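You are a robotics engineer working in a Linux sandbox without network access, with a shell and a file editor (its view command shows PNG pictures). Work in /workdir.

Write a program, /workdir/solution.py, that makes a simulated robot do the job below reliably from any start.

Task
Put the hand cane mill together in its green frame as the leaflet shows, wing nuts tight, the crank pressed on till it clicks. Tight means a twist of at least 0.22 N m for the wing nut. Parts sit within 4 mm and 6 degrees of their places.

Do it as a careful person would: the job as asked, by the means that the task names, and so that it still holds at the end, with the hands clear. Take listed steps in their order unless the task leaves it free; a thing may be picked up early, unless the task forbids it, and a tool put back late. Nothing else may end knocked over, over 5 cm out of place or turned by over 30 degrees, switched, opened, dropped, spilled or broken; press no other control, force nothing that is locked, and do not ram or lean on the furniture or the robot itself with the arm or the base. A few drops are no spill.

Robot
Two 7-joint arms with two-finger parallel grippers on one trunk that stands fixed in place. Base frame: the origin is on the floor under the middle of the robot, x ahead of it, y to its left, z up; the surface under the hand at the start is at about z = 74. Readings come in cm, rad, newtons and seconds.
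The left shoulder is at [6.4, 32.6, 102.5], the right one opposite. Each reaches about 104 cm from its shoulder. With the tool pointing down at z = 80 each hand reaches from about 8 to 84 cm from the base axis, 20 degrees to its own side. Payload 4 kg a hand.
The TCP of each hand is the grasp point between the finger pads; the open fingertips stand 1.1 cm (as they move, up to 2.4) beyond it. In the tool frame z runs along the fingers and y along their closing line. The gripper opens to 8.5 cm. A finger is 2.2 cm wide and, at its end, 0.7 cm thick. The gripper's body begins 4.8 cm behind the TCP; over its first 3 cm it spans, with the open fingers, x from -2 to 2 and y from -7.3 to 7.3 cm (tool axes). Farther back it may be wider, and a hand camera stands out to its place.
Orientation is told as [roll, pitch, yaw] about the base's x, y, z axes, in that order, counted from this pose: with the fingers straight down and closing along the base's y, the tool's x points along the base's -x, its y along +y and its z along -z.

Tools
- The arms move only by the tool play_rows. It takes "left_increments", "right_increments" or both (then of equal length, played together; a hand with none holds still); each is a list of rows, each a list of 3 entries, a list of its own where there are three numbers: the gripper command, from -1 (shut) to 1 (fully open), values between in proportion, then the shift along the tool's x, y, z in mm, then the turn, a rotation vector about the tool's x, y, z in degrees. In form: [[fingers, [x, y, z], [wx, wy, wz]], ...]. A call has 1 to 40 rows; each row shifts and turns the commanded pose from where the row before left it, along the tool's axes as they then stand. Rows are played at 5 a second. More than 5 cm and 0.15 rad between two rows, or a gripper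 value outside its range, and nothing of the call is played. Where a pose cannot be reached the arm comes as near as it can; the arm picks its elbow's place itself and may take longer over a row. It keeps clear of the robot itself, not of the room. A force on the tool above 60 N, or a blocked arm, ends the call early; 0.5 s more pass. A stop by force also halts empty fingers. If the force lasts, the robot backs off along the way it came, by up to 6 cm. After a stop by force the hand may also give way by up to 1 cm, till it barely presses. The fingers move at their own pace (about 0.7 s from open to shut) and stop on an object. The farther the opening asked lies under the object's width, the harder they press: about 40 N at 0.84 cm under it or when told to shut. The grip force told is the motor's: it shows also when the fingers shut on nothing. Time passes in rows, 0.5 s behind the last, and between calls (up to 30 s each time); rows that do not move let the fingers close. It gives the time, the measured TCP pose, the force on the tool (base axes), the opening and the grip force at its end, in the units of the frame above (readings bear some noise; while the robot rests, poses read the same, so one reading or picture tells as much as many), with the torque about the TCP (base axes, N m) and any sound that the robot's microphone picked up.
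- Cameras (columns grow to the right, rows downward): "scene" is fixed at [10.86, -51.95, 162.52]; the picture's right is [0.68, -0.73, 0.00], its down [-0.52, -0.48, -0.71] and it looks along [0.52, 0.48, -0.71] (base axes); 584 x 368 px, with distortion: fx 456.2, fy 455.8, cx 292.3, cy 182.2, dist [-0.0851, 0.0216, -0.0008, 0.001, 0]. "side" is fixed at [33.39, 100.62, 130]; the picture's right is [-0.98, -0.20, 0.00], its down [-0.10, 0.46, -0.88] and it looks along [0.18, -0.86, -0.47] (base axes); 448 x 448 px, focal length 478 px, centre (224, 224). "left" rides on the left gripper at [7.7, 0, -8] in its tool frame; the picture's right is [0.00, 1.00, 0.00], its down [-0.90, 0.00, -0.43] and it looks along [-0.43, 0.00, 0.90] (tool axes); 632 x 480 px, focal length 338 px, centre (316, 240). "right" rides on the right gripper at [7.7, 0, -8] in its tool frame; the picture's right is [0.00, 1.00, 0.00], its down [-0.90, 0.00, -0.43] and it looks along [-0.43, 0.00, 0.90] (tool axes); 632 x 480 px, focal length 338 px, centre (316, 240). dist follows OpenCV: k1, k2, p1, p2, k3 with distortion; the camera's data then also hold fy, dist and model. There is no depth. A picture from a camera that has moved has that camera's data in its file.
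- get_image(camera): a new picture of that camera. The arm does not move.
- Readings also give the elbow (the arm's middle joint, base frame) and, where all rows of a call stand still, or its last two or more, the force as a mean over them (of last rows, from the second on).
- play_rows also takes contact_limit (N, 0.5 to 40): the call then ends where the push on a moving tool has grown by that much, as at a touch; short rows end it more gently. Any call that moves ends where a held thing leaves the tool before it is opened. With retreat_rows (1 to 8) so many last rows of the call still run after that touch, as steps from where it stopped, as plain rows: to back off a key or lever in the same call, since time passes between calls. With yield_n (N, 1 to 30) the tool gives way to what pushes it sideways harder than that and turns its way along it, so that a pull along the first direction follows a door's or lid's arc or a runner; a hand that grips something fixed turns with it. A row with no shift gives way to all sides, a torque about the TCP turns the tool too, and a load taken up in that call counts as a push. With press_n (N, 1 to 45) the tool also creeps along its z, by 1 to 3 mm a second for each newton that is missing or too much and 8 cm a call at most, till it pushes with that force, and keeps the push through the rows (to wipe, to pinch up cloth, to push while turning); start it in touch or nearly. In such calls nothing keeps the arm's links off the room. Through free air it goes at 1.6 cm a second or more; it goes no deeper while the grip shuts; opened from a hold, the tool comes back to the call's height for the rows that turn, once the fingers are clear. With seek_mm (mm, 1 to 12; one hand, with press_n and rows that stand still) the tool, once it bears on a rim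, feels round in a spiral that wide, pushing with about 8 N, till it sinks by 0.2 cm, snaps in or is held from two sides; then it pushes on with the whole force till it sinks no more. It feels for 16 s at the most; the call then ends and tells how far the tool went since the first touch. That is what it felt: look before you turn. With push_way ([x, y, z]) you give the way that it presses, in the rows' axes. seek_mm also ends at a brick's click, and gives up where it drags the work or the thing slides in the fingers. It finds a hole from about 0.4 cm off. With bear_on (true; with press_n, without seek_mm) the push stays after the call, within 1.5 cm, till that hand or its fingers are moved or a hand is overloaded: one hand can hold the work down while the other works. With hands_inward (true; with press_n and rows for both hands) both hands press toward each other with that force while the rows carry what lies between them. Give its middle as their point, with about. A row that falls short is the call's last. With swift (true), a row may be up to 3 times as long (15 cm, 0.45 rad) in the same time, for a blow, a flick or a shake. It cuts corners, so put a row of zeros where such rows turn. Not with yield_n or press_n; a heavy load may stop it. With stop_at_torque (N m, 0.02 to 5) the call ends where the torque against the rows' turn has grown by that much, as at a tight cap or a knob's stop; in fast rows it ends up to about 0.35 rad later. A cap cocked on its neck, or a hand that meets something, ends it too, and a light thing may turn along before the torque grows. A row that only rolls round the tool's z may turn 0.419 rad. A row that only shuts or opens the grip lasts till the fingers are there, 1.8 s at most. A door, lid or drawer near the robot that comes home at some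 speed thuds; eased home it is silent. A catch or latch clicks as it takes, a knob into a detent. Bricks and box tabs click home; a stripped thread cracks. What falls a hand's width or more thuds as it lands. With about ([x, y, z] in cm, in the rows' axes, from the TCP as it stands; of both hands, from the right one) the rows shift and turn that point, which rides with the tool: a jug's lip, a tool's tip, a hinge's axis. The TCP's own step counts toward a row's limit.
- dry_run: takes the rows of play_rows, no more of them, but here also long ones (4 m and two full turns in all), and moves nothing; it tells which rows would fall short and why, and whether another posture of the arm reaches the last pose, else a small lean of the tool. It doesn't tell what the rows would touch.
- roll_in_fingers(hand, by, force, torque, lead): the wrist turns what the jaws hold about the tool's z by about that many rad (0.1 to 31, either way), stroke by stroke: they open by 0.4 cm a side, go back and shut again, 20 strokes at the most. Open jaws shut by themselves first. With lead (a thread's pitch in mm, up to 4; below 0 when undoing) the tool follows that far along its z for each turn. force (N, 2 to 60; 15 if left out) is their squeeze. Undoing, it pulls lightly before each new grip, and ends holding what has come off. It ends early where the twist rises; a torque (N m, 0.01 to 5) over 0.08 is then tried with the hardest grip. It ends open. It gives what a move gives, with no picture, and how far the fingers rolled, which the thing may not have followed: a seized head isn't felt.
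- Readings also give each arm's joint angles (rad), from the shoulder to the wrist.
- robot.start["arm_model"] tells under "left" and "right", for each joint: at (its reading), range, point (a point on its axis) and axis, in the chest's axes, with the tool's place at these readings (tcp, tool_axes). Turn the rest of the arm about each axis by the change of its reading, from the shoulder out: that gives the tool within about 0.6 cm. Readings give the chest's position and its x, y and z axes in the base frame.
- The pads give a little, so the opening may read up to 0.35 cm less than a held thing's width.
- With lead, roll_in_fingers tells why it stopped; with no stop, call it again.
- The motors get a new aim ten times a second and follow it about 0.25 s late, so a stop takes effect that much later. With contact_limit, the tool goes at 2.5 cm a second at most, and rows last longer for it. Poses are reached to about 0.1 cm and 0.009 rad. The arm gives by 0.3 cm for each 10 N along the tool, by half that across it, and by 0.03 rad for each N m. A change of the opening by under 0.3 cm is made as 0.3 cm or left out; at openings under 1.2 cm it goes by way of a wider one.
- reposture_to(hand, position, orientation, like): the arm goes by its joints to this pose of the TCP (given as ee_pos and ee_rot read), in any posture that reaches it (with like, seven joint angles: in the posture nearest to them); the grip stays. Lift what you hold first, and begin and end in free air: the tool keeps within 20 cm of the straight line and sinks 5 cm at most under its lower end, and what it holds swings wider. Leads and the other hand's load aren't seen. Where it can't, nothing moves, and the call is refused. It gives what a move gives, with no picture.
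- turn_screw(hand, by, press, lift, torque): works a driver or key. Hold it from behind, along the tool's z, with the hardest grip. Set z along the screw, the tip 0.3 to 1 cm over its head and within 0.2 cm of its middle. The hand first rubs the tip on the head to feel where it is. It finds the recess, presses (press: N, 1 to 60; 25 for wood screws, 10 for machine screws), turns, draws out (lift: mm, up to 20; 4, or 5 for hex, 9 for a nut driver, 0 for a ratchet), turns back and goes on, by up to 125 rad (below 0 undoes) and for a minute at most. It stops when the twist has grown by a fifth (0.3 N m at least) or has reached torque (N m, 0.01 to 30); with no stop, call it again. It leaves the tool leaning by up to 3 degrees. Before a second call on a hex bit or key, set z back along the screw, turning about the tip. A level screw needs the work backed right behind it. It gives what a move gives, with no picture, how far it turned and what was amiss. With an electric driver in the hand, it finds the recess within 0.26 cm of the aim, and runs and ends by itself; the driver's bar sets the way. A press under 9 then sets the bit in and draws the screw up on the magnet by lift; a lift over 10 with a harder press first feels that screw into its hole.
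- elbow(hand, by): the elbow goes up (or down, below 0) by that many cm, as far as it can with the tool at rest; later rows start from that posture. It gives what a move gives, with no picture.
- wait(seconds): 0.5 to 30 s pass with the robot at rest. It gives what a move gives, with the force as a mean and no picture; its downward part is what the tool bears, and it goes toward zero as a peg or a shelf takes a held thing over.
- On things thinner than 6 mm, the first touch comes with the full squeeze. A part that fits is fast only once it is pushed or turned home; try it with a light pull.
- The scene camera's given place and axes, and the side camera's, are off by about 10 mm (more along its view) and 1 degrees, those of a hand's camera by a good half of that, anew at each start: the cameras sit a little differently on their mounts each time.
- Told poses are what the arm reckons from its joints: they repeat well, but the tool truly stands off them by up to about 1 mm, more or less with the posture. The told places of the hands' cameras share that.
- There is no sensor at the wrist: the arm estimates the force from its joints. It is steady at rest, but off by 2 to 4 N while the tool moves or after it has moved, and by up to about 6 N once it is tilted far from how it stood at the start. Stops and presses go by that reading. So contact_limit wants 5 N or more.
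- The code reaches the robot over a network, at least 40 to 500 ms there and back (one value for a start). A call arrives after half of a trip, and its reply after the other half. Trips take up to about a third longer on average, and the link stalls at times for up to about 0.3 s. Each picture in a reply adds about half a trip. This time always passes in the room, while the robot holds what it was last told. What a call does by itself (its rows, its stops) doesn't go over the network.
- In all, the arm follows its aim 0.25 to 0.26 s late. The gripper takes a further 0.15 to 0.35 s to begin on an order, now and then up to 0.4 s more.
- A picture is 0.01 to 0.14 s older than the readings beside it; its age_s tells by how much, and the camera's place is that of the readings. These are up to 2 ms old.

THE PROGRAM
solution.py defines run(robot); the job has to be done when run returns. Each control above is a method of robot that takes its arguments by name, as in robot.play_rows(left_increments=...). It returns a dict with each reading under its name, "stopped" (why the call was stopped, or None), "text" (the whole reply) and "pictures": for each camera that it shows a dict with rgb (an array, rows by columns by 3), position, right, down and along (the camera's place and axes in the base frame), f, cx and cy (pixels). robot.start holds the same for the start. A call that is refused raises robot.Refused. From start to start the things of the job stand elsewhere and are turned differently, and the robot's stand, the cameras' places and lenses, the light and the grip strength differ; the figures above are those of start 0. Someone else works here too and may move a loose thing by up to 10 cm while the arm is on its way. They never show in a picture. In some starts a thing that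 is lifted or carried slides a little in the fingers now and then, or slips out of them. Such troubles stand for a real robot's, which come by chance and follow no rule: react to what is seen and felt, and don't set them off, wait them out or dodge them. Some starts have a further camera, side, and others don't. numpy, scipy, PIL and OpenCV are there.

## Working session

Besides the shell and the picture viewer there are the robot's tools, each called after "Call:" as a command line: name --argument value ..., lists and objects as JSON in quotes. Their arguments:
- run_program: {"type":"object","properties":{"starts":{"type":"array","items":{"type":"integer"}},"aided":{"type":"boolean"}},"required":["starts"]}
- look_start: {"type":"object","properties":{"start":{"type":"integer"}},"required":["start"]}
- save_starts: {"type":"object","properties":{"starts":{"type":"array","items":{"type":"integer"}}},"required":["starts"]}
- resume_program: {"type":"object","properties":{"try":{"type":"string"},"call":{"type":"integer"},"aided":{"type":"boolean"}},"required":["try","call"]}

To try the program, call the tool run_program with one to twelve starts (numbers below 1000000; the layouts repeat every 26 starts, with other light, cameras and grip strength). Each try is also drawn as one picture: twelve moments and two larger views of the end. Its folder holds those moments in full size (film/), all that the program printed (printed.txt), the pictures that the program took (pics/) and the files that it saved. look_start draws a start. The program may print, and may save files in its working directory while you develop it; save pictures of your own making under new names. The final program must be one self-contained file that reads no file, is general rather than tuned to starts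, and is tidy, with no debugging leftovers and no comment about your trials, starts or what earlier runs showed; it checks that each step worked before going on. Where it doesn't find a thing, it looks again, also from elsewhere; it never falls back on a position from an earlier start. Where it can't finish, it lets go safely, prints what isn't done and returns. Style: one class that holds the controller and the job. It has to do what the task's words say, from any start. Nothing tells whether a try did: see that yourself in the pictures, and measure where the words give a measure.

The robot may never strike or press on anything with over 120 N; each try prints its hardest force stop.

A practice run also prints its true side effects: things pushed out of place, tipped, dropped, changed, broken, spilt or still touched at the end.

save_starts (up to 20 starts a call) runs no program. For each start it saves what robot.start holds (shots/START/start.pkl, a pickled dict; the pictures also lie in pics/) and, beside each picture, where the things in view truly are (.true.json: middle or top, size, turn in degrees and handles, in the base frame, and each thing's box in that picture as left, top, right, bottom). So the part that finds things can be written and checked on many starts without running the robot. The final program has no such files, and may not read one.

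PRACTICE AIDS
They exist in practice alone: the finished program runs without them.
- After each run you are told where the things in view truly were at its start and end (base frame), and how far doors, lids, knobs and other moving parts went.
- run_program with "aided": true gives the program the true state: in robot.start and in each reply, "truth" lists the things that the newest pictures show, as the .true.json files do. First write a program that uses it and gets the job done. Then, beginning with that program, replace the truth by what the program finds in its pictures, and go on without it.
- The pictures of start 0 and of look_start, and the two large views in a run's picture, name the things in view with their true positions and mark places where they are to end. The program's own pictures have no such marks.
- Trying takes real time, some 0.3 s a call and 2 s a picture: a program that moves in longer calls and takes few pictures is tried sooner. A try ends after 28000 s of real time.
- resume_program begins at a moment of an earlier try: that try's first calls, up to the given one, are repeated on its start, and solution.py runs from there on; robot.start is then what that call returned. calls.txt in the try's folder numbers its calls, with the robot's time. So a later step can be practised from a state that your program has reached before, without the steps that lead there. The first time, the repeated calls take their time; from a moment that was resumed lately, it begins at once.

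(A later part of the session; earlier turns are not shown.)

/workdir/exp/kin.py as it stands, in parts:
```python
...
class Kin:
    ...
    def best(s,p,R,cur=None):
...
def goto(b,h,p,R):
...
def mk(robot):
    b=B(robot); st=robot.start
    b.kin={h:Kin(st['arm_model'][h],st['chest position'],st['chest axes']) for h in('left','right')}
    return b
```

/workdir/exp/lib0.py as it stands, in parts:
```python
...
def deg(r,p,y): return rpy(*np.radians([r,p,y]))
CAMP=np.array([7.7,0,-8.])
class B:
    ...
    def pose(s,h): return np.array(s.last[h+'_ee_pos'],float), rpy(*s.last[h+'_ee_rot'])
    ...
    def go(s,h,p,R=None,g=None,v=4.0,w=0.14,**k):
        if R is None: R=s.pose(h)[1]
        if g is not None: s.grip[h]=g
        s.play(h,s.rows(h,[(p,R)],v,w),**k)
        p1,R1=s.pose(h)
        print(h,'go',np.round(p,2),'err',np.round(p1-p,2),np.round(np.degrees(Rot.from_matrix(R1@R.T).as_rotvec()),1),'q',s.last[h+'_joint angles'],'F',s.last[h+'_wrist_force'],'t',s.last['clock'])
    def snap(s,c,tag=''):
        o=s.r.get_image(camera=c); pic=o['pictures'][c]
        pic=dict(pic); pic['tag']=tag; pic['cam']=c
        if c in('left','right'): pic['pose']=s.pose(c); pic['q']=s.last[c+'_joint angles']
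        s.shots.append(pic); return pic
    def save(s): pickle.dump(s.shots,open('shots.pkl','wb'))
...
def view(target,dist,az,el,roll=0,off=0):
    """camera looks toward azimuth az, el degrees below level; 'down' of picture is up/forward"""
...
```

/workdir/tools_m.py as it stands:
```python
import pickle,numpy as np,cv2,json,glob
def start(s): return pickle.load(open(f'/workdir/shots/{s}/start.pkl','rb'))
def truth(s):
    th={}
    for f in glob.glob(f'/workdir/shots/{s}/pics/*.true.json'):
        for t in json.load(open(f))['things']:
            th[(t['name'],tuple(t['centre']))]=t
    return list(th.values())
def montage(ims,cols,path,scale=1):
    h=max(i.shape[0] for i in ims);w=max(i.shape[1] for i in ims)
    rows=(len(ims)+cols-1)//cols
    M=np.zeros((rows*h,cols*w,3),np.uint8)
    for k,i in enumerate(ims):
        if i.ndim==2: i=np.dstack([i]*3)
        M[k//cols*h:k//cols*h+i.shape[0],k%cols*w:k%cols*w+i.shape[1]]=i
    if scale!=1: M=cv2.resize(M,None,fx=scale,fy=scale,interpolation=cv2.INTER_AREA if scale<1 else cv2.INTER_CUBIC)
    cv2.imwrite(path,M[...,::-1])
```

View /workdir/tmp/a.png

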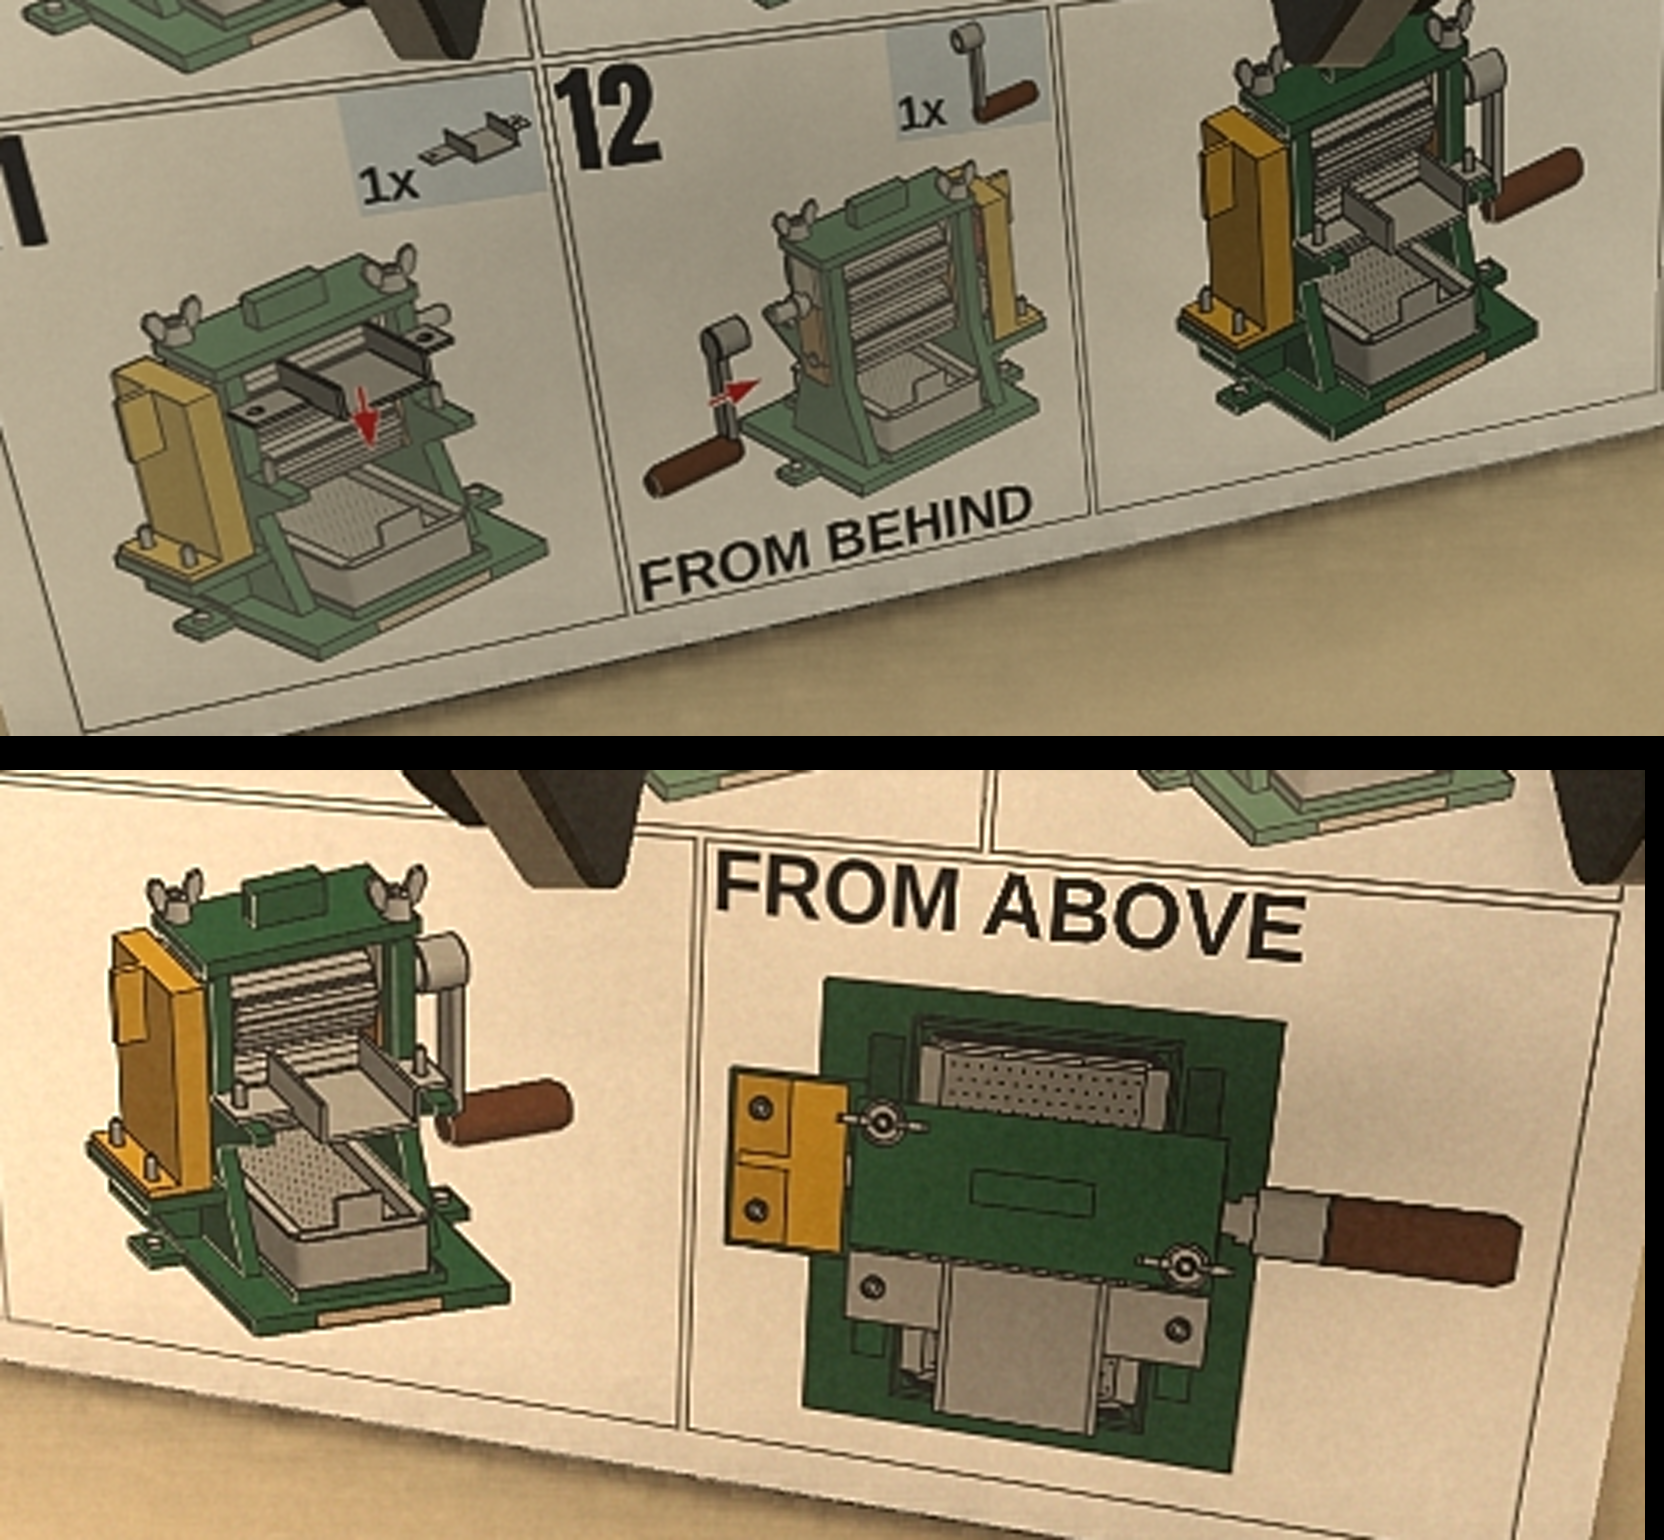

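View /workdir/tmp/b.png

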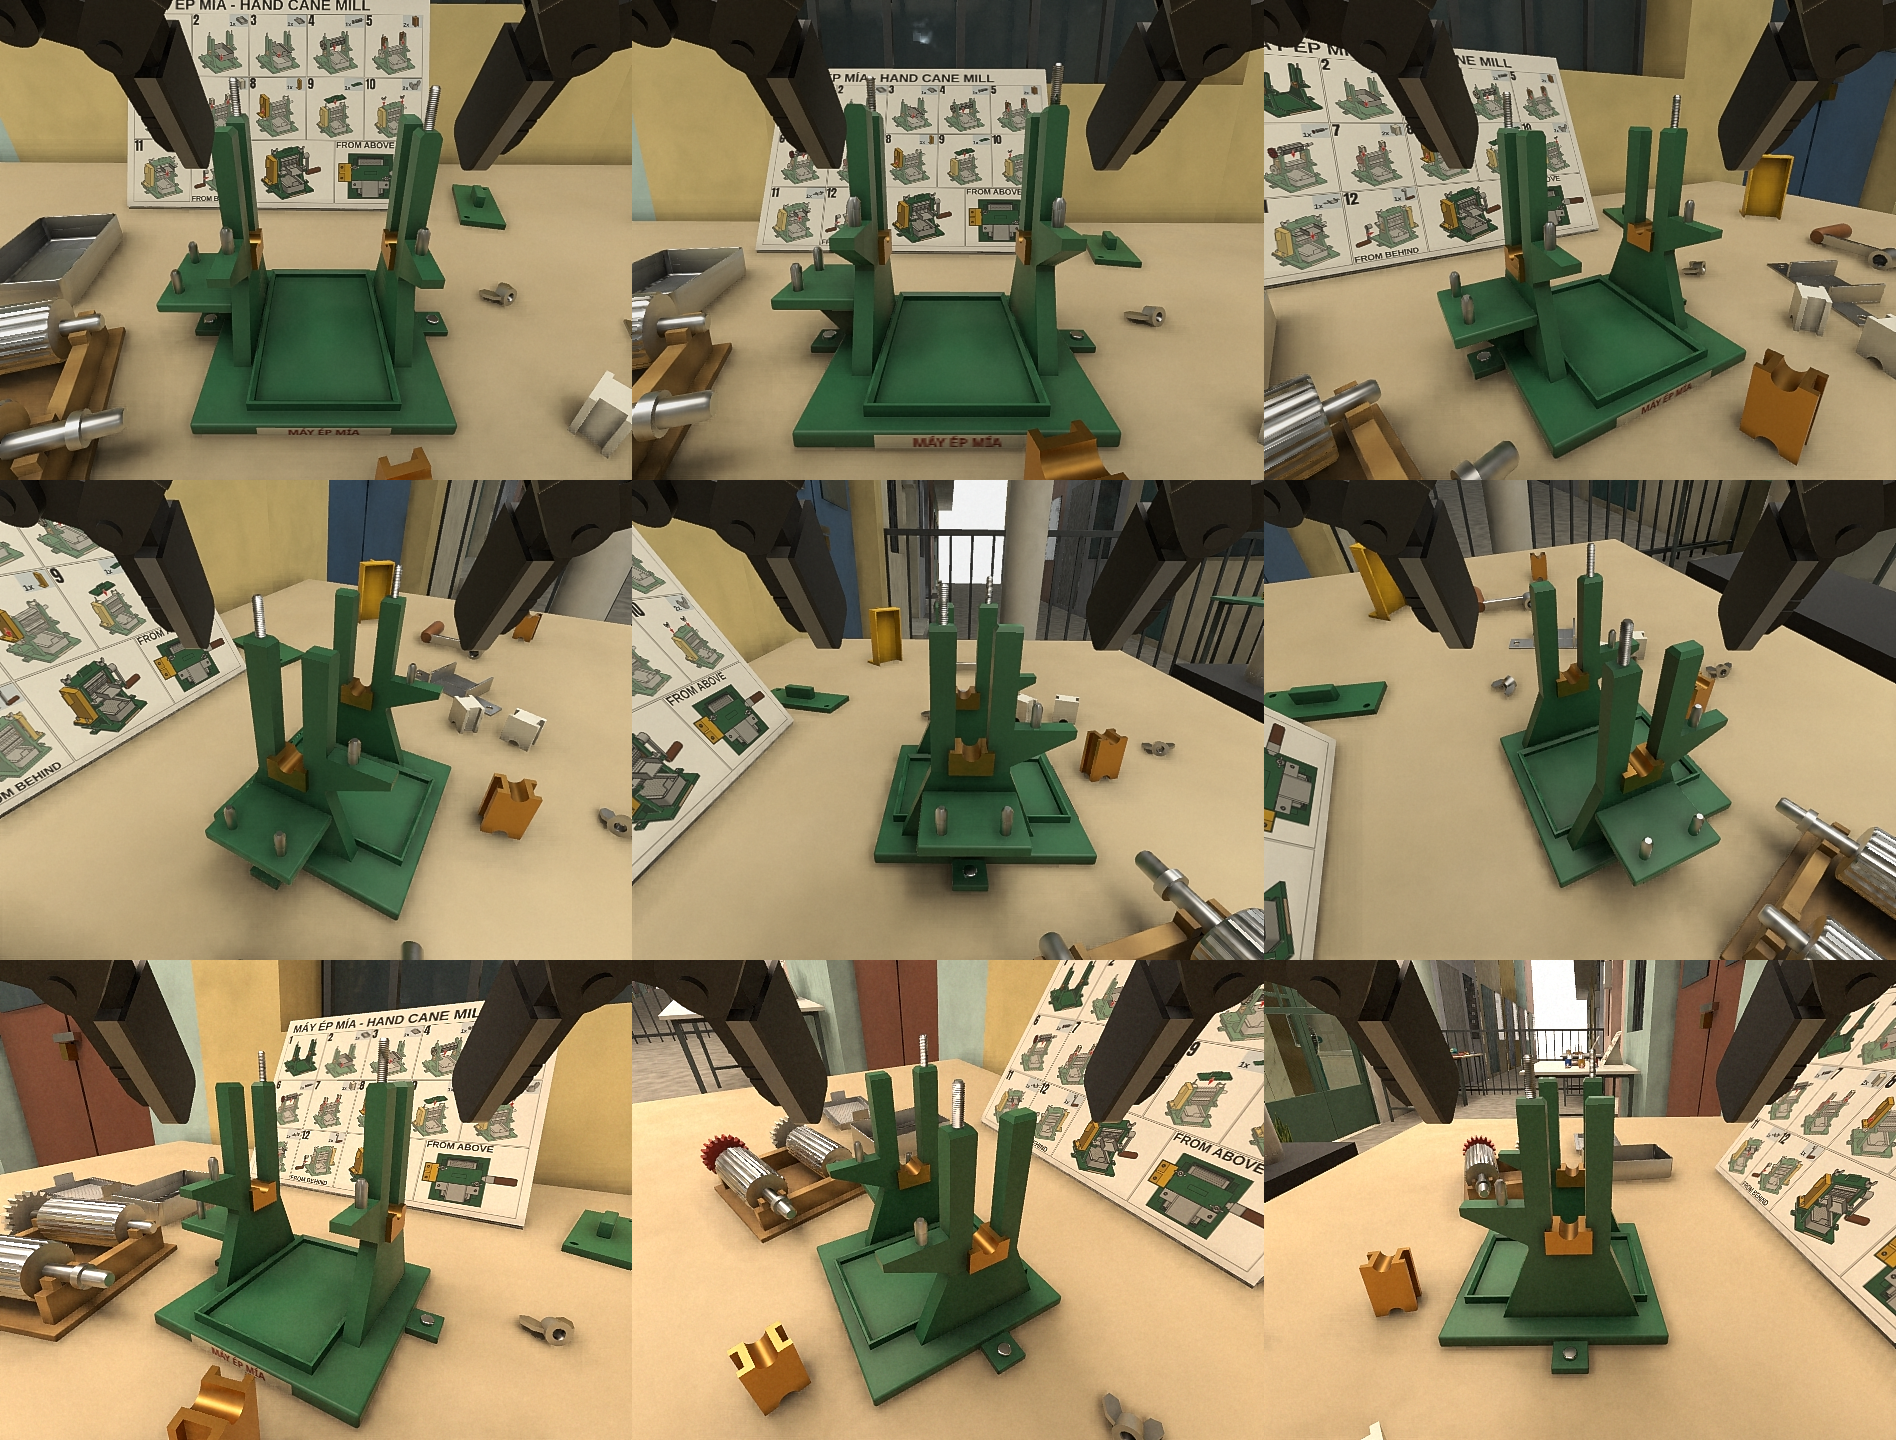

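```bash
cd /workdir; cat > tools_ba.py <<'E'
import numpy as np,cv2,pickle
from scipy.spatial.transform import Rotation as Rot
from scipy.optimize import least_squares
from scipy.sparse import lil_matrix
def camT(s):
    R=Rot.from_matrix(np.array([s['right'],s['down'],s['along']]).T).as_matrix()
    return R,np.array(s['position'],float)
def tracks(S,maxd=25):
    sift=cv2.SIFT_create(3000,contrastThreshold=0.02); F=[]
    for s in S:
        g=cv2.cvtColor(s['rgb'],cv2.COLOR_RGB2GRAY)
        m=np.full(g.shape,255,np.uint8); m[300:,:190]=0; m[300:,440:]=0
        sift=cv2.SIFT_create(3000,3,0.02,10,1.6,True)
        k,d=sift.detectAndCompute(g,m); F.append((np.array([p.pt for p in k]),d))
    par={}
    def find(a):
        while par.setdefault(a,a)!=a: a=par[a]
        return a
    bf=cv2.BFMatcher()
    for i in range(len(S)):
        for j in range(i):
            Ri,ti=camT(S[i]);Rj,tj=camT(S[j])
            if np.linalg.norm(ti-tj)>maxd or np.linalg.norm(ti-tj)<1: continue
            ms=[m for m,n in bf.knnMatch(F[i][1],F[j][1],k=2) if m.distance<0.7*n.distance]
            if len(ms)<12: continue
            a=np.array([m.queryIdx for m in ms]);b=np.array([m.trainIdx for m in ms])
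            da=np.c_[(F[i][0][a]-[316,240])/338.5,np.ones(len(a))];db=np.c_[(F[j][0][b]-[316,240])/338.5,np.ones(len(a))]
            n=np.cross(ti-tj,da@Ri.T);n/=np.linalg.norm(n,axis=1)[:,None]
            e=np.abs((n*(db@Rj.T)).sum(1)); ok=e<0.08
            if ok.sum()<10: continue
            E,inl=cv2.findEssentialMat(da[ok,:2],db[ok,:2],np.eye(3),cv2.RANSAC,0.999,1.0/338)
            if inl is None: continue
            for x,y in zip(a[ok][inl[:,0]>0],b[ok][inl[:,0]>0]): par[find((i,x))]=find((j,y))
    G={}
    for a in list(par): G.setdefault(find(a),[]).append(a)
    T=[[(i,F[i][0][k]) for i,k in g] for g in G.values() if len(g)>=3 and len({i for i,k in g})==len(g)]
    return T
def skew(v):
    o=np.zeros(len(v));return np.stack([np.stack([o,-v[:,2],v[:,1]],1),np.stack([v[:,2],o,-v[:,0]],1),np.stack([-v[:,1],v[:,0],o],1)],1)
def ba(S,T,sp=0.05,sr=0.001,cx=315.5,cy=239.5,fitf=False,verbose=True):
    n=len(S); hand=np.array([s['cam']=='right' for s in S],int)
    R0=np.array([camT(s)[0] for s in S]);t0=np.array([camT(s)[1] for s in S])
    vi=np.array([i for t in T for i,_ in t]);pi=np.array([k for k,t in enumerate(T) for _ in t]);uv=np.array([u for t in T for _,u in t])
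    x=np.zeros(12+6*n+2)
    def cams(x):
        H=x[:12].reshape(2,6)[hand]+x[12:12+6*n].reshape(n,6)
        return R0@Rot.from_rotvec(H[:,3:]).as_matrix(),t0+np.einsum('nij,nj->ni',R0,H[:,:3])
    R,t=cams(x); d=np.einsum('nij,nj->ni',R[vi],np.c_[(uv-[cx,cy])/338.5,np.ones(len(uv))]);d/=np.linalg.norm(d,axis=1)[:,None]
    M=np.eye(3)-d[:,:,None]*d[:,None,:];A=np.zeros((len(T),3,3));b=np.zeros((len(T),3));np.add.at(A,pi,M);np.add.at(b,pi,np.einsum('nij,nj->ni',M,t[vi]))
    P=np.linalg.solve(A+1e-9*np.eye(3),b[...,None])[...,0]
    pri=np.r_[np.tile([.7]*3+[.015]*3,2),np.tile([sp]*3+[sr]*3,n),[5 if fitf else 1e-4]*2]
    for it in range(25):
        R,t=cams(x);f=338.5+x[-2:][hand][vi]
        c=np.einsum('nji,nj->ni',R[vi],P[pi]-t[vi]);z=c[:,2].clip(2)
        r=c[:,:2]/z[:,None]*f[:,None]+[cx,cy]-uv; e=np.linalg.norm(r,axis=1)
        k=max(0.5,8*0.7**it); w=(1/(1+(e/k)**2))/0.4**2*(c[:,2]>3)
        Jc=np.zeros((len(uv),2,3));Jc[:,0,0]=f/z;Jc[:,1,1]=f/z;Jc[:,:,2]=-c[:,:2]*(f/z**2)[:,None]
        Jp=Jc@R[vi].transpose(0,2,1);Jh=np.concatenate([-Jc,Jc@skew(c)],2)
        J=np.zeros((len(uv),2,len(x)));ar=np.arange(len(uv))
        for a in range(6): J[ar,:,hand[vi]*6+a]=Jh[:,:,a];J[ar,:,12+vi*6+a]=Jh[:,:,a]
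        J[ar,:,len(x)-2+hand[vi]]=c[:,:2]/z[:,None]
        Jw=(J*w[:,None,None]).reshape(-1,len(x));U=Jw.T@J.reshape(-1,len(x))+np.diag(1/pri**2);g=Jw.T@r.ravel()+x/pri**2
        V=np.tile(np.eye(3)*1e-3,(len(T),1,1));np.add.at(V,pi,Jp.transpose(0,2,1)@Jp*w[:,None,None])
        gp=np.zeros((len(T),3));np.add.at(gp,pi,np.einsum('nij,ni->nj',Jp,r)*w[:,None])
        W=np.zeros((len(T),3,len(x)));np.add.at(W,pi,Jp.transpose(0,2,1)@J*w[:,None,None])
        Vi=np.linalg.inv(V);VW=Vi@W
        Hs=U-W.reshape(-1,len(x)).T@VW.reshape(-1,len(x))
        dx=-np.linalg.solve(Hs,g-VW.reshape(-1,len(x)).T@gp.ravel())
        P-=np.einsum('nij,nj->ni',Vi,gp+W@dx);x+=dx
    if verbose:
        sd=np.sqrt(np.diag(np.linalg.inv(Hs)))
        print('obs',len(uv),'median',np.median(e));np.set_printoptions(precision=3,suppress=True,linewidth=150)
        for h in (0,1): print('hand',h,x[6*h:6*h+3],np.degrees(x[6*h+3:6*h+6]),'sd',sd[6*h:6*h+3],np.degrees(sd[6*h+3:6*h+6]))
        V=x[12:-2].reshape(n,6);print('view sd',V[:,:3].std(0),np.degrees(V[:,3:].std(0)),'f',x[-2:])
    R,t=cams(x)
    return R,t,P,x
E
python3 - <<'E'
from tools_ba import *
import time
S=pickle.load(open('runs/005_start1/shots.pkl','rb'))
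t=time.time();T=tracks(S);print(len(T),time.time()-t)
pickle.dump(T,open('tmp/T5.pkl','wb'))
for kw in (dict(),dict(fitf=True),dict(cx=316,cy=240),dict(sp=.01,sr=.0002),dict(sp=.2,sr=.004)):
    R,t,P,x=ba(S,T,**kw)
print(np.c_[x[12:-2].reshape(-1,6)[:,:3],np.degrees(x[12:-2].reshape(-1,6)[:,3:])])
E
```

```text
789 4.648711681365967
obs 4396 median 0.20616935347613485
hand 0 [ 0.702 -0.198 -0.25 ] [-0.013 -0.258 -0.345] sd [0.021 0.029 0.029] [0.028 0.03  0.033]
hand 1 [ 0.162 -0.13   0.597] [0.056 0.289 0.09 ] sd [0.021 0.029 0.03 ] [0.028 0.03  0.034]
view sd [0.026 0.024 0.021] [0.023 0.025 0.016] f [ 0. -0.]
obs 4396 median 0.20620377891113809
hand 0 [ 0.702 -0.198 -0.25 ] [-0.013 -0.258 -0.345] sd [0.021 0.03  0.036] [0.03  0.03  0.033]
hand 1 [ 0.162 -0.129  0.599] [0.057 0.289 0.09 ] sd [0.021 0.03  0.037] [0.03  0.031 0.035]
view sd [0.026 0.024 0.021] [0.023 0.025 0.016] f [ 0.001 -0.028]
obs 4396 median 0.20675424803769268
hand 0 [ 0.727 -0.18  -0.256] [-0.064 -0.221 -0.352] sd [0.021 0.029 0.029] [0.028 0.03  0.033]
hand 1 [ 0.186 -0.112  0.587] [0.004 0.33  0.086] sd [0.022 0.029 0.03 ] [0.028 0.03  0.034]
view sd [0.028 0.025 0.023] [0.024 0.028 0.018] f [0. 0.]
obs 4396 median 0.2196676018331816
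hand 0 [ 0.727 -0.253 -0.236] [-0.094 -0.268 -0.367] sd [0.01  0.011 0.008] [0.012 0.014 0.01 ]
hand 1 [ 0.147 -0.161  0.595] [0.008 0.318 0.08 ] sd [0.01  0.01  0.009] [0.012 0.013 0.012]
view sd [0.016 0.015 0.008] [0.014 0.015 0.007] f [ 0. -0.]
obs 4396 median 0.20483209259393875
hand 0 [ 0.687 -0.188 -0.222] [ 0.018 -0.259 -0.304] sd [0.066 0.094 0.103] [0.076 0.091 0.096]
hand 1 [ 0.15  -0.141  0.616] [0.053 0.281 0.138] sd [0.069 0.095 0.107] [0.076 0.092 0.099]
view sd [0.046 0.041 0.027] [0.049 0.048 0.038] f [-0. -0.]
[[ 0.043 -0.003  0.036 -0.157  0.013 -0.02 ]
 [-0.012  0.047 -0.031 -0.037  0.011 -0.023]
 [ 0.01   0.1   -0.029  0.037 -0.063 -0.047]
 [-0.11   0.063 -0.049  0.04   0.007 -0.017]
 [-0.054  0.066 -0.006  0.03   0.018 -0.047]
 [ 0.111 -0.042 -0.016 -0.011 -0.104  0.014]
 [-0.006 -0.043  0.023 -0.007  0.072  0.024]
 [-0.035 -0.043  0.023 -0.01   0.053  0.038]
 [-0.051  0.    -0.015  0.016  0.013  0.025]
 [-0.035 -0.027 -0.008  0.067 -0.047  0.032]
 [-0.052  0.039  0.017  0.09   0.017  0.015]
 [ 0.007 -0.001  0.002 -0.001 -0.007  0.002]
 [-0.03  -0.013 -0.018 -0.024 -0.003 -0.008]
 [ 0.015  0.019  0.006  0.049 -0.03  -0.019]
 [ 0.052 -0.039  0.01  -0.059  0.076 -0.008]
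 [ 0.071 -0.046  0.021 -0.053  0.055  0.011]
 [ 0.039 -0.01  -0.044 -0.005 -0.022  0.016]
 [ 0.013  0.015  0.008  0.089 -0.035 -0.003]
 [ 0.004 -0.023  0.034  0.04  -0.057  0.004]
 [-0.004 -0.042  0.007 -0.046 -0.008  0.001]
 [ 0.08  -0.031  0.01  -0.047  0.022 -0.012]
 [ 0.014  0.024  0.014 -0.021  0.007 -0.015]
 [-0.003  0.06   0.011  0.037  0.045 -0.012]
 [ 0.052  0.031  0.054  0.011 -0.052 -0.032]
 [-0.069  0.015  0.009  0.031  0.073 -0.012]
 [-0.033  0.045  0.045  0.051  0.079  0.042]
 [-0.015 -0.001  0.054  0.001 -0.01  -0.047]
 [-0.011 -0.03   0.002 -0.044  0.023 -0.018]
 [-0.009 -0.027 -0.014  0.045 -0.018 -0.031]
 [ 0.114 -0.049 -0.019 -0.01  -0.126 -0.06 ]
 [-0.012  0.044 -0.058 -0.056  0.088  0.168]
 [ 0.003 -0.079  0.003 -0.075 -0.026 -0.005]
 [-0.012 -0.057  0.031 -0.039 -0.009  0.046]
 [-0.024 -0.035 -0.066  0.053  0.058 -0.058]
 [ 0.    -0.042  0.002  0.014  0.002  0.031]
 [-0.005  0.03   0.011 -0.014  0.005  0.017]
 [ 0.041 -0.003  0.005 -0.024 -0.034 -0.012]
 [-0.069 -0.016 -0.001  0.018 -0.008 -0.001]
 [ 0.004  0.021 -0.022  0.069 -0.057  0.014]
 [ 0.046  0.058 -0.011 -0.043 -0.019 -0.007]]
```

```bash
cd /workdir; cat > exp/e3.py <<'E'
def plan():
    def ring(c,d,azs,els): return [(c,d,a,e) for a,e in zip(azs,els)]
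    left=ring([71.9,26.9,76],17,[0,0,0,-60,-90,45,80],[85,65,35,55,35,55,45])
    left+=ring([68.1,41.8,76],16,[90,45,0,0,-45,-90,-120,-160],[40,35,35,85,60,35,50,50])
    left+=ring([55,22,78],19,[-120,-75,-75,-75,-30,15,15,15,60],[50,35,60,88,50,88,60,30,50])
    left+=ring([53,13,78],15,[15,15,50],[88,45,40])
    left+=ring([52,28,78],15,[15,-75,-75],[88,25,60])
    right=ring([50.8,-50.6,77],15,[-14,-14,31,76,76,120,-60,-104],[88,35,45,30,60,45,45,35])
    right+=ring([61.2,-41.3,75],16,[-5,-5,40,85,85,-50,-95,-130],[88,35,45,35,65,45,35,50])
    right+=ring([79.1,-46.2,80],19,[-45,-45,0,0,45,45,20,-70],[25,60,25,55,25,55,70,35])
    right+=ring([88,-22.7,75],18,[0,20,-20],[35,40,48])
    right+=ring([57.5,-25.8,75],16,[-24,-24,20,66,66,110,156],[88,40,50,35,60,45,50])
    right+=ring([52,-16.9,76],15,[120,70,37,0,-20,-53],[50,35,88,50,30,50])
    right+=ring([41.1,-8.5,75],14,[-21,-21,25,69,69,110,-70,-111,160],[88,45,45,40,65,45,45,45,55])
    return left,right
def run(robot):
    b=mk(robot)
    left,right=plan()
    b.go('right',[40,-40,110],deg(0,0,0))
    for h,vs in (('left',left),('right',right)):
        last=None
        for v in vs:
            p,R=view(*v)
            if last is not None and last!=v[0]:
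                p0,Rc=b.pose(h); b.go(h,p0+[-3,0,9],Rc)
            if last!=v[0] and b.kin[h].best(p+[-3,0,9],R) is not None: goto(b,h,p+[-3,0,9],R)
            last=v[0]
            if goto(b,h,p,R): b.snap(h,v)
        p0,Rc=b.pose(h); b.go(h,p0+[-3,0,12],Rc)
        if h=='left': goto(b,'left',np.array([40,45,110.]),deg(0,0,-30))
    b.save()
E
python3 - <<'E'
exec(open('exp/lib0.py').read()); exec(open('exp/kin.py').read()); exec(open('exp/e3.py').read())
from tools_m import *
np.set_printoptions(precision=1,suppress=True,linewidth=150)
st=start(1)
for h,vs in zip(('left','right'),plan()):
    k=Kin(st['arm_model'][h],st['chest position'],st['chest axes'])
    for v in vs:
        p,R=view(*v); q=k.best(p,R); print(h,v,p,p+R@CAMP,q is not None)
E
cat exp/lib0.py exp/kin.py exp/e3.py > solution.py
```

```text
left ([71.9, 26.9, 76], 17, 0, 85) [74.8 26.9 82.7] [70.4 26.9 92.9] False
left ([71.9, 26.9, 76], 17, 0, 65) [72.3 26.9 83.3] [64.7 26.9 91.4] True
left ([71.9, 26.9, 76], 17, 0, 35) [68.6 26.9 82.6] [58.  26.9 85.8] True
left ([71.9, 26.9, 76], 17, -60, 55) [71.5 27.6 83.3] [67.  35.3 89.9] True
left ([71.9, 26.9, 76], 17, -90, 35) [71.9 30.2 82.6] [71.9 40.8 85.8] True
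left ([71.9, 26.9, 76], 17, 45, 55) [71.3 26.3 83.3] [65.  20.  89.9] True
left ([71.9, 26.9, 76], 17, 80, 45) [71.5 24.8 83. ] [69.8 15.1 88. ] True
left ([68.1, 41.8, 76], 16, 90, 40) [68.1 39.9 82.2] [68.1 29.5 86.3] True
left ([68.1, 41.8, 76], 16, 45, 35) [66.4 40.1 82. ] [58.8 32.5 85.2] True
left ([68.1, 41.8, 76], 16, 0, 35) [65.6 41.8 82. ] [55.  41.8 85.2] True
left ([68.1, 41.8, 76], 16, 0, 85) [71.1 41.8 81.7] [66.7 41.8 91.9] False
left ([68.1, 41.8, 76], 16, -45, 60) [68.3 41.6 82.5] [62.4 47.5 89.9] True
left ([68.1, 41.8, 76], 16, -90, 35) [68.1 44.3 82. ] [68.1 54.9 85.2] True
left ([68.1, 41.8, 76], 16, -120, 50) [68.5 42.5 82.4] [73.2 50.7 88.3] True
left ([68.1, 41.8, 76], 16, -160, 50) [68.9 42.1 82.4] [77.8 45.3 88.3] True
left ([55, 22, 78], 19, -120, 50) [56.4 24.4 86.7] [61.1 32.6 92.6] True
left ([55, 22, 78], 19, -75, 35) [53.7 26.8 85.7] [51.  37.  88.9] True
left ([55, 22, 78], 19, -75, 60) [54.7 23.2 87.1] [52.5 31.2 94.5] True
left ([55, 22, 78], 19, -75, 88) [55.8 18.9 86.6] [54.8 22.6 97. ] True
left ([55, 22, 78], 19, -30, 50) [52.6 23.4 86.7] [44.4 28.1 92.6] True
left ([55, 22, 78], 19, 15, 88) [58.1 22.8 86.6] [54.4 21.8 97. ] True
left ([55, 22, 78], 19, 15, 60) [53.8 21.7 87.1] [45.8 19.5 94.5] True
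left ([55, 22, 78], 19, 15, 30) [49.6 20.6 85.3] [39.1 17.7 87.5] True
left ([55, 22, 78], 19, 60, 50) [53.6 19.6 86.7] [48.9 11.4 92.6] True
left ([53, 13, 78], 15, 15, 88) [56.2 13.9 82.6] [52.5 12.9 93. ] True
left ([53, 13, 78], 15, 15, 45) [52.3 12.8 83.6] [42.8 10.3 88.6] True
left ([53, 13, 78], 15, 50, 40) [52.2 12.1 83.5] [45.6  4.2 87.6] True
left ([52, 28, 78], 15, 15, 88) [55.2 28.9 82.6] [51.5 27.9 93. ] True
left ([52, 28, 78], 15, -75, 25) [51.3 30.5 83. ] [48.5 41.1 84.3] True
left ([52, 28, 78], 15, -75, 60) [52.2 27.2 83.6] [50.1 35.2 91. ] True
right ([50.8, -50.6, 77], 15, -14, 88) [ 54.  -51.4  81.6] [ 50.3 -50.5  92. ] True
right ([50.8, -50.6, 77], 15, -14, 35) [ 49.2 -50.2  82.4] [ 38.9 -47.6  85.6] True
right ([50.8, -50.6, 77], 15, 31, 45) [ 50.2 -51.   82.6] [ 41.7 -56.1  87.6] True
right ([50.8, -50.6, 77], 15, 76, 30) [ 50.3 -52.7  82.3] [ 47.7 -63.2  84.5] True
right ([50.8, -50.6, 77], 15, 76, 60) [ 51.  -49.8  82.6] [ 49.  -57.9  90. ] True
right ([50.8, -50.6, 77], 15, 120, 45) [ 51.1 -51.2  82.6] [ 56.1 -59.8  87.6] True
right ([50.8, -50.6, 77], 15, -60, 45) [ 50.5 -50.   82.6] [ 45.5 -41.4  87.6] True
right ([50.8, -50.6, 77], 15, -104, 35) [ 51.2 -49.   82.4] [ 53.8 -38.7  85.6] True
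right ([61.2, -41.3, 75], 16, -5, 88) [ 64.5 -41.6  80.6] [ 60.6 -41.3  91. ] True
right ([61.2, -41.3, 75], 16, -5, 35) [ 58.7 -41.1  81. ] [ 48.1 -40.2  84.2] True
right ([61.2, -41.3, 75], 16, 40, 45) [ 60.1 -42.2  81.3] [ 52.5 -48.6  86.3] True
right ([61.2, -41.3, 75], 16, 85, 35) [ 61.  -43.8  81. ] [ 60.1 -54.4  84.2] True
right ([61.2, -41.3, 75], 16, 85, 65) [ 61.3 -40.4  81.4] [ 60.6 -48.   89.5] True
right ([61.2, -41.3, 75], 16, -50, 45) [ 60.3 -40.2  81.3] [ 53.9 -32.6  86.3] True
right ([61.2, -41.3, 75], 16, -95, 35) [ 61.4 -38.8  81. ] [ 62.3 -28.2  84.2] True
right ([61.2, -41.3, 75], 16, -130, 50) [ 61.7 -40.7  81.4] [ 67.8 -33.4  87.3] True
right ([79.1, -46.2, 80], 19, -45, 25) [ 74.7 -41.8  86.7] [ 66.9 -34.   88. ] True
right ([79.1, -46.2, 80], 19, -45, 60) [ 78.2 -45.3  89.1] [ 72.4 -39.5  96.5] False
right ([79.1, -46.2, 80], 19, 0, 25) [ 72.9 -46.2  86.7] [ 61.9 -46.2  88. ] True
right ([79.1, -46.2, 80], 19, 0, 55) [ 77.1 -46.2  88.9] [ 68.2 -46.2  95.6] True
right ([79.1, -46.2, 80], 19, 45, 25) [ 74.7 -50.6  86.7] [ 66.9 -58.4  88. ] True
right ([79.1, -46.2, 80], 19, 45, 55) [ 77.7 -47.6  88.9] [ 71.4 -53.9  95.6] True
right ([79.1, -46.2, 80], 19, 20, 70) [ 79.5 -46.1  89.1] [ 73.  -48.4  97.9] False
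right ([79.1, -46.2, 80], 19, -70, 35) [ 77.4 -41.6  87.7] [ 73.8 -31.6  90.9] True
right ([88, -22.7, 75], 18, 0, 35) [ 83.9 -22.7  82.1] [ 73.3 -22.7  85.3] True
right ([88, -22.7, 75], 18, 20, 40) [ 84.7 -23.9  82.5] [ 75.  -27.4  86.6] True
right ([88, -22.7, 75], 18, -20, 48) [ 85.7 -21.9  82.9] [ 76.7 -18.6  88.4] False
right ([57.5, -25.8, 75], 16, -24, 88) [ 60.5 -27.1  80.6] [ 57.  -25.6  91. ] True
right ([57.5, -25.8, 75], 16, -24, 40) [ 55.7 -25.   81.2] [ 46.3 -20.8  85.3] True
right ([57.5, -25.8, 75], 16, 20, 50) [ 56.7 -26.1  81.4] [ 47.8 -29.3  87.3] True
right ([57.5, -25.8, 75], 16, 66, 35) [ 56.5 -28.1  81. ] [ 52.2 -37.8  84.2] True
right ([57.5, -25.8, 75], 16, 66, 60) [ 57.6 -25.5  81.5] [ 54.2 -33.1  88.9] True
right ([57.5, -25.8, 75], 16, 110, 45) [ 58.  -27.1  81.3] [ 61.4 -36.4  86.3] True
right ([57.5, -25.8, 75], 16, 156, 50) [ 58.3 -26.1  81.4] [ 66.9 -30.   87.3] True
right ([52, -16.9, 76], 15, 120, 50) [ 52.1 -17.1  81.7] [ 56.8 -25.3  87.5] True
right ([52, -16.9, 76], 15, 70, 35) [ 51.4 -18.5  81.4] [ 47.8 -28.4  84.6] True
right ([52, -16.9, 76], 15, 37, 88) [ 54.7 -14.9  80.6] [ 51.6 -17.2  91. ] True
right ([52, -16.9, 76], 15, 0, 50) [ 51.8 -16.9  81.7] [ 42.4 -16.9  87.5] True
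right ([52, -16.9, 76], 15, -20, 30) [ 50.  -16.2  81.3] [ 39.8 -12.5  83.5] True
right ([52, -16.9, 76], 15, -53, 50) [ 51.9 -16.7  81.7] [46.2 -9.2 87.5] True
right ([41.1, -8.5, 75], 14, -21, 88) [44.2 -9.7 78.6] [40.6 -8.3 89. ] True
right ([41.1, -8.5, 75], 14, -21, 45) [41.1 -8.5 79.9] [31.9 -5.  84.9] True
right ([41.1, -8.5, 75], 14, 25, 45) [41.1 -8.5 79.9] [ 32.1 -12.7  84.9] True
right ([41.1, -8.5, 75], 14, 69, 40) [41.  -8.9 79.9] [ 37.3 -18.5  84. ] True
right ([41.1, -8.5, 75], 14, 69, 65) [41.7 -6.9 79.6] [ 39.  -14.   87.7] True
right ([41.1, -8.5, 75], 14, 110, 45) [41.1 -8.5 79.9] [ 44.5 -17.8  84.9] True
right ([41.1, -8.5, 75], 14, -70, 45) [41.1 -8.5 79.9] [37.7  0.8 84.9] True
right ([41.1, -8.5, 75], 14, -111, 45) [41.1 -8.5 79.9] [44.6  0.7 84.9] True
right ([41.1, -8.5, 75], 14, 160, 55) [40.3 -8.2 79.8] [ 48.6 -11.2  86.5] True
```

Call:
run_program --starts '[1]'

```text
start 1: the program ran to its end; ended at 372 s after 191 calls; force stops 0; side effects: none; picture: runs/006_start1/film.png
truly, at the start (base frame, cm): juice pan middle [71.9, 26.9, 75.6], turned -82.0 degrees; pulp strainer middle [68.1, 41.8, 75.4], turned 3.0 degrees; short roller middle [58.6, 22.8, 77.6], turned -163.0 degrees; long roller middle [51.1, 19.1, 77.6], turned -163.0 degrees; tall bearing block middle [50.8, -50.6, 76.3], turned 76.0 degrees; short bearing block middle [55.3, -16.9, 75.6], turned 37.0 degrees; tall bearing block middle [50.0, -3.6, 76.3], turned 103.0 degrees; short bearing block middle [49.4, -16.9, 75.6], turned -110.0 degrees; gear guard middle [79.1, -46.2, 79.5], turned 135.0 degrees; top bridge middle [88.0, -22.7, 75.3], turned 165.0 degrees; feed chute middle [57.5, -25.8, 75.0], turned -24.0 degrees; wing nut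 middle [41.1, -8.5, 74.6], turned -21.0 degrees; wing nut middle [67.7, -16.6, 74.6], turned 115.0 degrees; mill crank middle [61.2, -41.3, 75.2], turned -5.0 degrees; roller rest middle [54.8, 20.8, 75.9], turned -73.0 degrees
truly, at the end (base frame, cm): juice pan middle [71.9, 26.9, 75.6], turned -82.0 degrees; pulp strainer middle [68.1, 41.8, 75.4], turned 3.0 degrees; short roller middle [58.6, 22.8, 77.6], turned -163.0 degrees; long roller middle [51.1, 19.1, 77.6], turned -163.0 degrees; tall bearing block middle [50.8, -50.6, 76.3], turned 76.0 degrees; short bearing block middle [55.3, -16.9, 75.6], turned 37.0 degrees; tall bearing block middle [50.0, -3.6, 76.3], turned 103.0 degrees; short bearing block middle [49.4, -16.9, 75.6], turned -110.0 degrees; gear guard middle [79.1, -46.2, 79.5], turned 135.0 degrees; top bridge middle [88.0, -22.7, 75.3], turned 165.0 degrees; feed chute middle [57.5, -25.8, 75.0], turned -24.0 degrees; wing nut middle [41.1, -8.5, 74.6], turned -21.0 degrees; wing nut middle [67.7, -16.6, 74.6], turned 115.0 degrees; mill crank middle [61.2, -41.3, 75.2], turned -5.0 degrees; roller rest middle [54.8, 20.8, 75.9], turned -73.0 degrees
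 81.66] err [ 0.04 -0.06  0.03] [0.3 0.3 0.1] q [0.995, 0.752, 0.916, 1.962, 2.171, -0.625, 0.494] F [-0.3, 0.6, 0.5] t 325.0
right go [ 50.01 -16.18  81.25] err [-0.   -0.   -0.05] [-0.2  0.  -0. ] q [1.34, 0.845, 0.962, 2.176, 1.866, -0.155, 0.204] F [-0.4, -0.2, 0.2] t 327.1
right go [ 51.88 -16.75  81.66] err [-0.05  0.05 -0.04] [-0.2 -0.   0.3] q [1.199, 1.04, 1.269, 1.777, 2.215, -0.993, -0.585] F [-0.6, 0.1, 0.9] t 329.6
right go [ 48.83 -16.7   90.62] err [0.06 0.03 0.06] [ 0.3 -0.2 -0.4] q [1.321, 0.887, 1.429, 1.777, 2.386, -1.126, -0.658] F [-0.1, 0.1, 0.0] t 331.5
right go [41.24 -9.71 87.58] err [-0.   -0.11 -0.01] [0.2 0.1 0.3] q [0.93, 0.838, 0.972, 1.607, 2.335, -1.524, -0.106] F [0.5, 1.2, 0.8] t 333.9
right go [44.24 -9.71 78.58] err [-0.07 -0.   -0.02] [-0.2 -0.   0. ] q [0.852, 1.025, 0.895, 1.559, 2.22, -1.426, -0.047] F [1.0, -0.1, 0.0] t 335.5
right go [41.12 -8.51 79.91] err [ 0.06  0.01 -0.  ] [-0.  -0.1 -0.2] q [1.583, 0.929, 1.183, 2.096, 2.101, -0.637, -0.182] F [-0.5, 0.5, 0.5] t 338.0
right go [41.12 -8.49 79.91] err [-0.01 -0.1   0.04] [0.  0.2 0.2] q [0.834, 0.545, 0.239, 2.244, 2.155, -0.066, 0.764] F [-1.5, 1.5, 1.7] t 340.7
right go [40.95 -8.88 79.9 ] err [ 0.01  0.06 -0.02] [-0.2 -0.4  0. ] q [0.019, 0.639, -0.499, 2.238, 2.681, -0.024, 1.278] F [-0.6, 2.6, -0.1] t 343.2
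right go [41.71 -6.91 79.61] err [-0.02  0.03 -0.04] [ 0.2  0.4 -0.2] q [0.876, 0.677, 0.367, 1.852, 2.78, -0.688, 0.901] F [-0.6, -0.3, -0.3] t 345.6
right go [41.09 -8.48 79.91] err [-0.06  0.07  0.05] [ 0.  -0.3  0.3] q [0.244, 0.653, -0.176, 1.96, 2.698, -0.565, 1.922] F [0.0, 2.5, 0.4] t 348.1
right go [ 41.03  -8.41 106.  ] err [ 0.09 -0.12  0.01] [-0.  -0.1 -0.3] q [0.295, 0.262, -0.094, 1.564, 2.817, -1.311, 1.618] F [-0.7, 1.0, 1.1] t 350.8
reposture [ 0.58  0.41 -0.37  1.38  0.43  1.58  0.94] [0.597, 0.408, -0.347, 1.381, 0.421, 1.571, 0.951] 361.3 None
right go [41.11 -8.52 79.91] err [-0.09  0.02 -0.07] [-0.2  0.4 -0.2] q [0.653, 0.744, -0.258, 1.766, 0.593, 0.929, 0.628] F [-0.7, -0.6, 0.5] t 363.5
right go [41.09 -8.52 79.91] err [ 0.06 -0.02  0.06] [ 0.1 -0.3 -0. ] q [0.616, 0.803, -0.166, 1.588, 0.302, 1.084, 0.265] F [-1.3, 1.3, -1.1] t 366.1
right go [40.28 -8.2  79.84] err [ 0.03 -0.05  0.  ] [-0.  -0.1 -0.3] q [0.581, 0.672, 0.075, 1.819, -0.246, 0.773, -0.686] F [0.6, 0.9, 0.3] t 369.9
right go [37.31 -8.25 91.84] err [-0.08 -0.04  0.13] [ 0.  -0.2  0.2] q [0.639, 0.417, 0.099, 1.78, -0.192, 1.054, -0.792] F [1.1, 0.7, 0.9] t 372.0
```

```bash
cd /workdir; grep -E "repost|refus|STOP|unreach" runs/006_start1/printed.txt | cut -c1-200; python3 -c "
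from tools_m import *
S=pickle.load(open('runs/006_start1/shots.pkl','rb'))
print([(i,tuple(s['tag'][0][:1])+s['tag'][2:]) for i,s in enumerate(S)])
def lab(i):
    a=np.ascontiguousarray(S[i]['rgb'][::-1,::-1]); cv2.putText(a,str(i),(5,470),0,0.8,(255,0,0),2); return a
montage([lab(i) for i in (0,1,3,5,6,8,9,10,12)],3,'tmp/a.png',1)
montage([lab(i) for i in (14,16,18,20,22,23,24,25,26)],3,'tmp/b.png',1)
"
```

```text
unreachable [74.81476455 26.9        82.73882172]
reposture [-0.03  0.89 -0.21  0.46  0.03  1.71 -2.18] [-0.023, 0.878, -0.152, 0.469, -0.021, 1.703, -2.168] 24.4 None
reposture [ 0.11  0.87 -0.23  0.5   0.32  1.69  2.16] [0.103, 0.871, -0.253, 0.497, 0.337, 1.695, 2.155] 43.3 None
unreachable [71.10192029 41.8        81.74262702]
reposture [-0.23  0.82 -0.22  0.58  0.11  1.7  -2.26] [-0.227, 0.82, -0.206, 0.583, 0.094, 1.696, -2.25] 77.5 None
reposture [ 0.02  0.77 -0.22  0.76 -0.03  1.99  2.66] [0.012, 0.782, -0.258, 0.749, -0.009, 1.998, 2.649] 122.2 None
reposture [-0.53  0.36 -0.19  1.61 -0.64  1.31 -1.27] [-0.496, 0.36, -0.147, 1.611, -0.658, 1.316, -1.257] 165.5 None
reposture [-0.45  0.28  0.18  1.54  2.76 -1.21  1.27] [-0.463, 0.281, 0.166, 1.541, 2.754, -1.206, 1.276] 192.2 None
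reposture [-0.67  0.29 -0.61  1.58  0.49  1.16  2.02] [-0.696, 0.298, -0.654, 1.585, 0.501, 1.161, 2.011] 214.6 None
reposture [-0.24  0.44  0.14  1.31  2.77 -1.25  1.16] [-0.244, 0.438, 0.141, 1.309, 2.763, -1.25, 1.161] 240.4 None
unreachable [ 78.24703454 -45.34703454  89.07133013]
unreachable [ 79.46391539 -46.06754563  89.14298376]
unreachable [ 85.74772566 -21.88023918  82.87915624]
reposture [ 0.58  0.41 -0.37  1.38  0.43  1.58  0.94] [0.597, 0.408, -0.347, 1.381, 0.421, 1.571, 0.951] 361.3 None
[(0, (71.9, 0, 65)), (1, (71.9, 0, 35)), (2, (71.9, -60, 55)), (3, (71.9, -90, 35)), (4, (71.9, 45, 55)), (5, (71.9, 80, 45)), (6, (68.1, 90, 40)), (7, (68.1, 45, 35)), (8, (68.1, 0, 35)), (9, (68.1, -45, 60)), (10, (68.1, -90, 35)), (11, (68.1, -120, 50)), (12, (68.1, -160, 50)), (13, (55, -120, 50)), (14, (55, -75, 35)), (15, (55, -75, 60)), (16, (55, -75, 88)), (17, (55, -30, 50)), (18, (55, 15, 88)), (19, (55, 15, 60)), (20, (55, 15, 30)), (21, (55, 60, 50)), (22, (53, 15, 88)), (23, (53, 15, 45)), (24, (53, 50, 40)), (25, (52, 15, 88)), (26, (52, -75, 25)), (27, (52, -75, 60)), (28, (50.8, -14, 88)), (29, (50.8, -14, 35)), (30, (50.8, 31, 45)), (31, (50.8, 76, 30)), (32, (50.8, 76, 60)), (33, (50.8, 120, 45)), (34, (50.8, -60, 45)), (35, (50.8, -104, 35)), (36, (61.2, -5, 88)), (37, (61.2, -5, 35)), (38, (61.2, 40, 45)), (39, (61.2, 85, 35)), (40, (61.2, 85, 65)), (41, (61.2, -50, 45)), (42, (61.2, -95, 35)), (43, (61.2, -130, 50)), (44, (79.1, -45, 25)), (45, (79.1, 0, 25)), (46, (79.1, 0, 55)), (47, (79.1, 45, 25)), (48, (79.1, 45, 55)), (49, (79.1, -70, 35)), (50, (88, 0, 35)), (51, (88, 20, 40)), (52, (57.5, -24, 88)), (53, (57.5, -24, 40)), (54, (57.5, 20, 50)), (55, (57.5, 66, 35)), (56, (57.5, 66, 60)), (57, (57.5, 110, 45)), (58, (57.5, 156, 50)), (59, (52, 120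, 50)), (60, (52, 70, 35)), (61, (52, 37, 88)), (62, (52, 0, 50)), (63, (52, -20, 30)), (64, (52, -53, 50)), (65, (41.1, -21, 88)), (66, (41.1, -21, 45)), (67, (41.1, 25, 45)), (68, (41.1, 69, 40)), (69, (41.1, 69, 65)), (70, (41.1, 110, 45)), (71, (41.1, -70, 45)), (72, (41.1, -111, 45)), (73, (41.1, 160, 55))]
```

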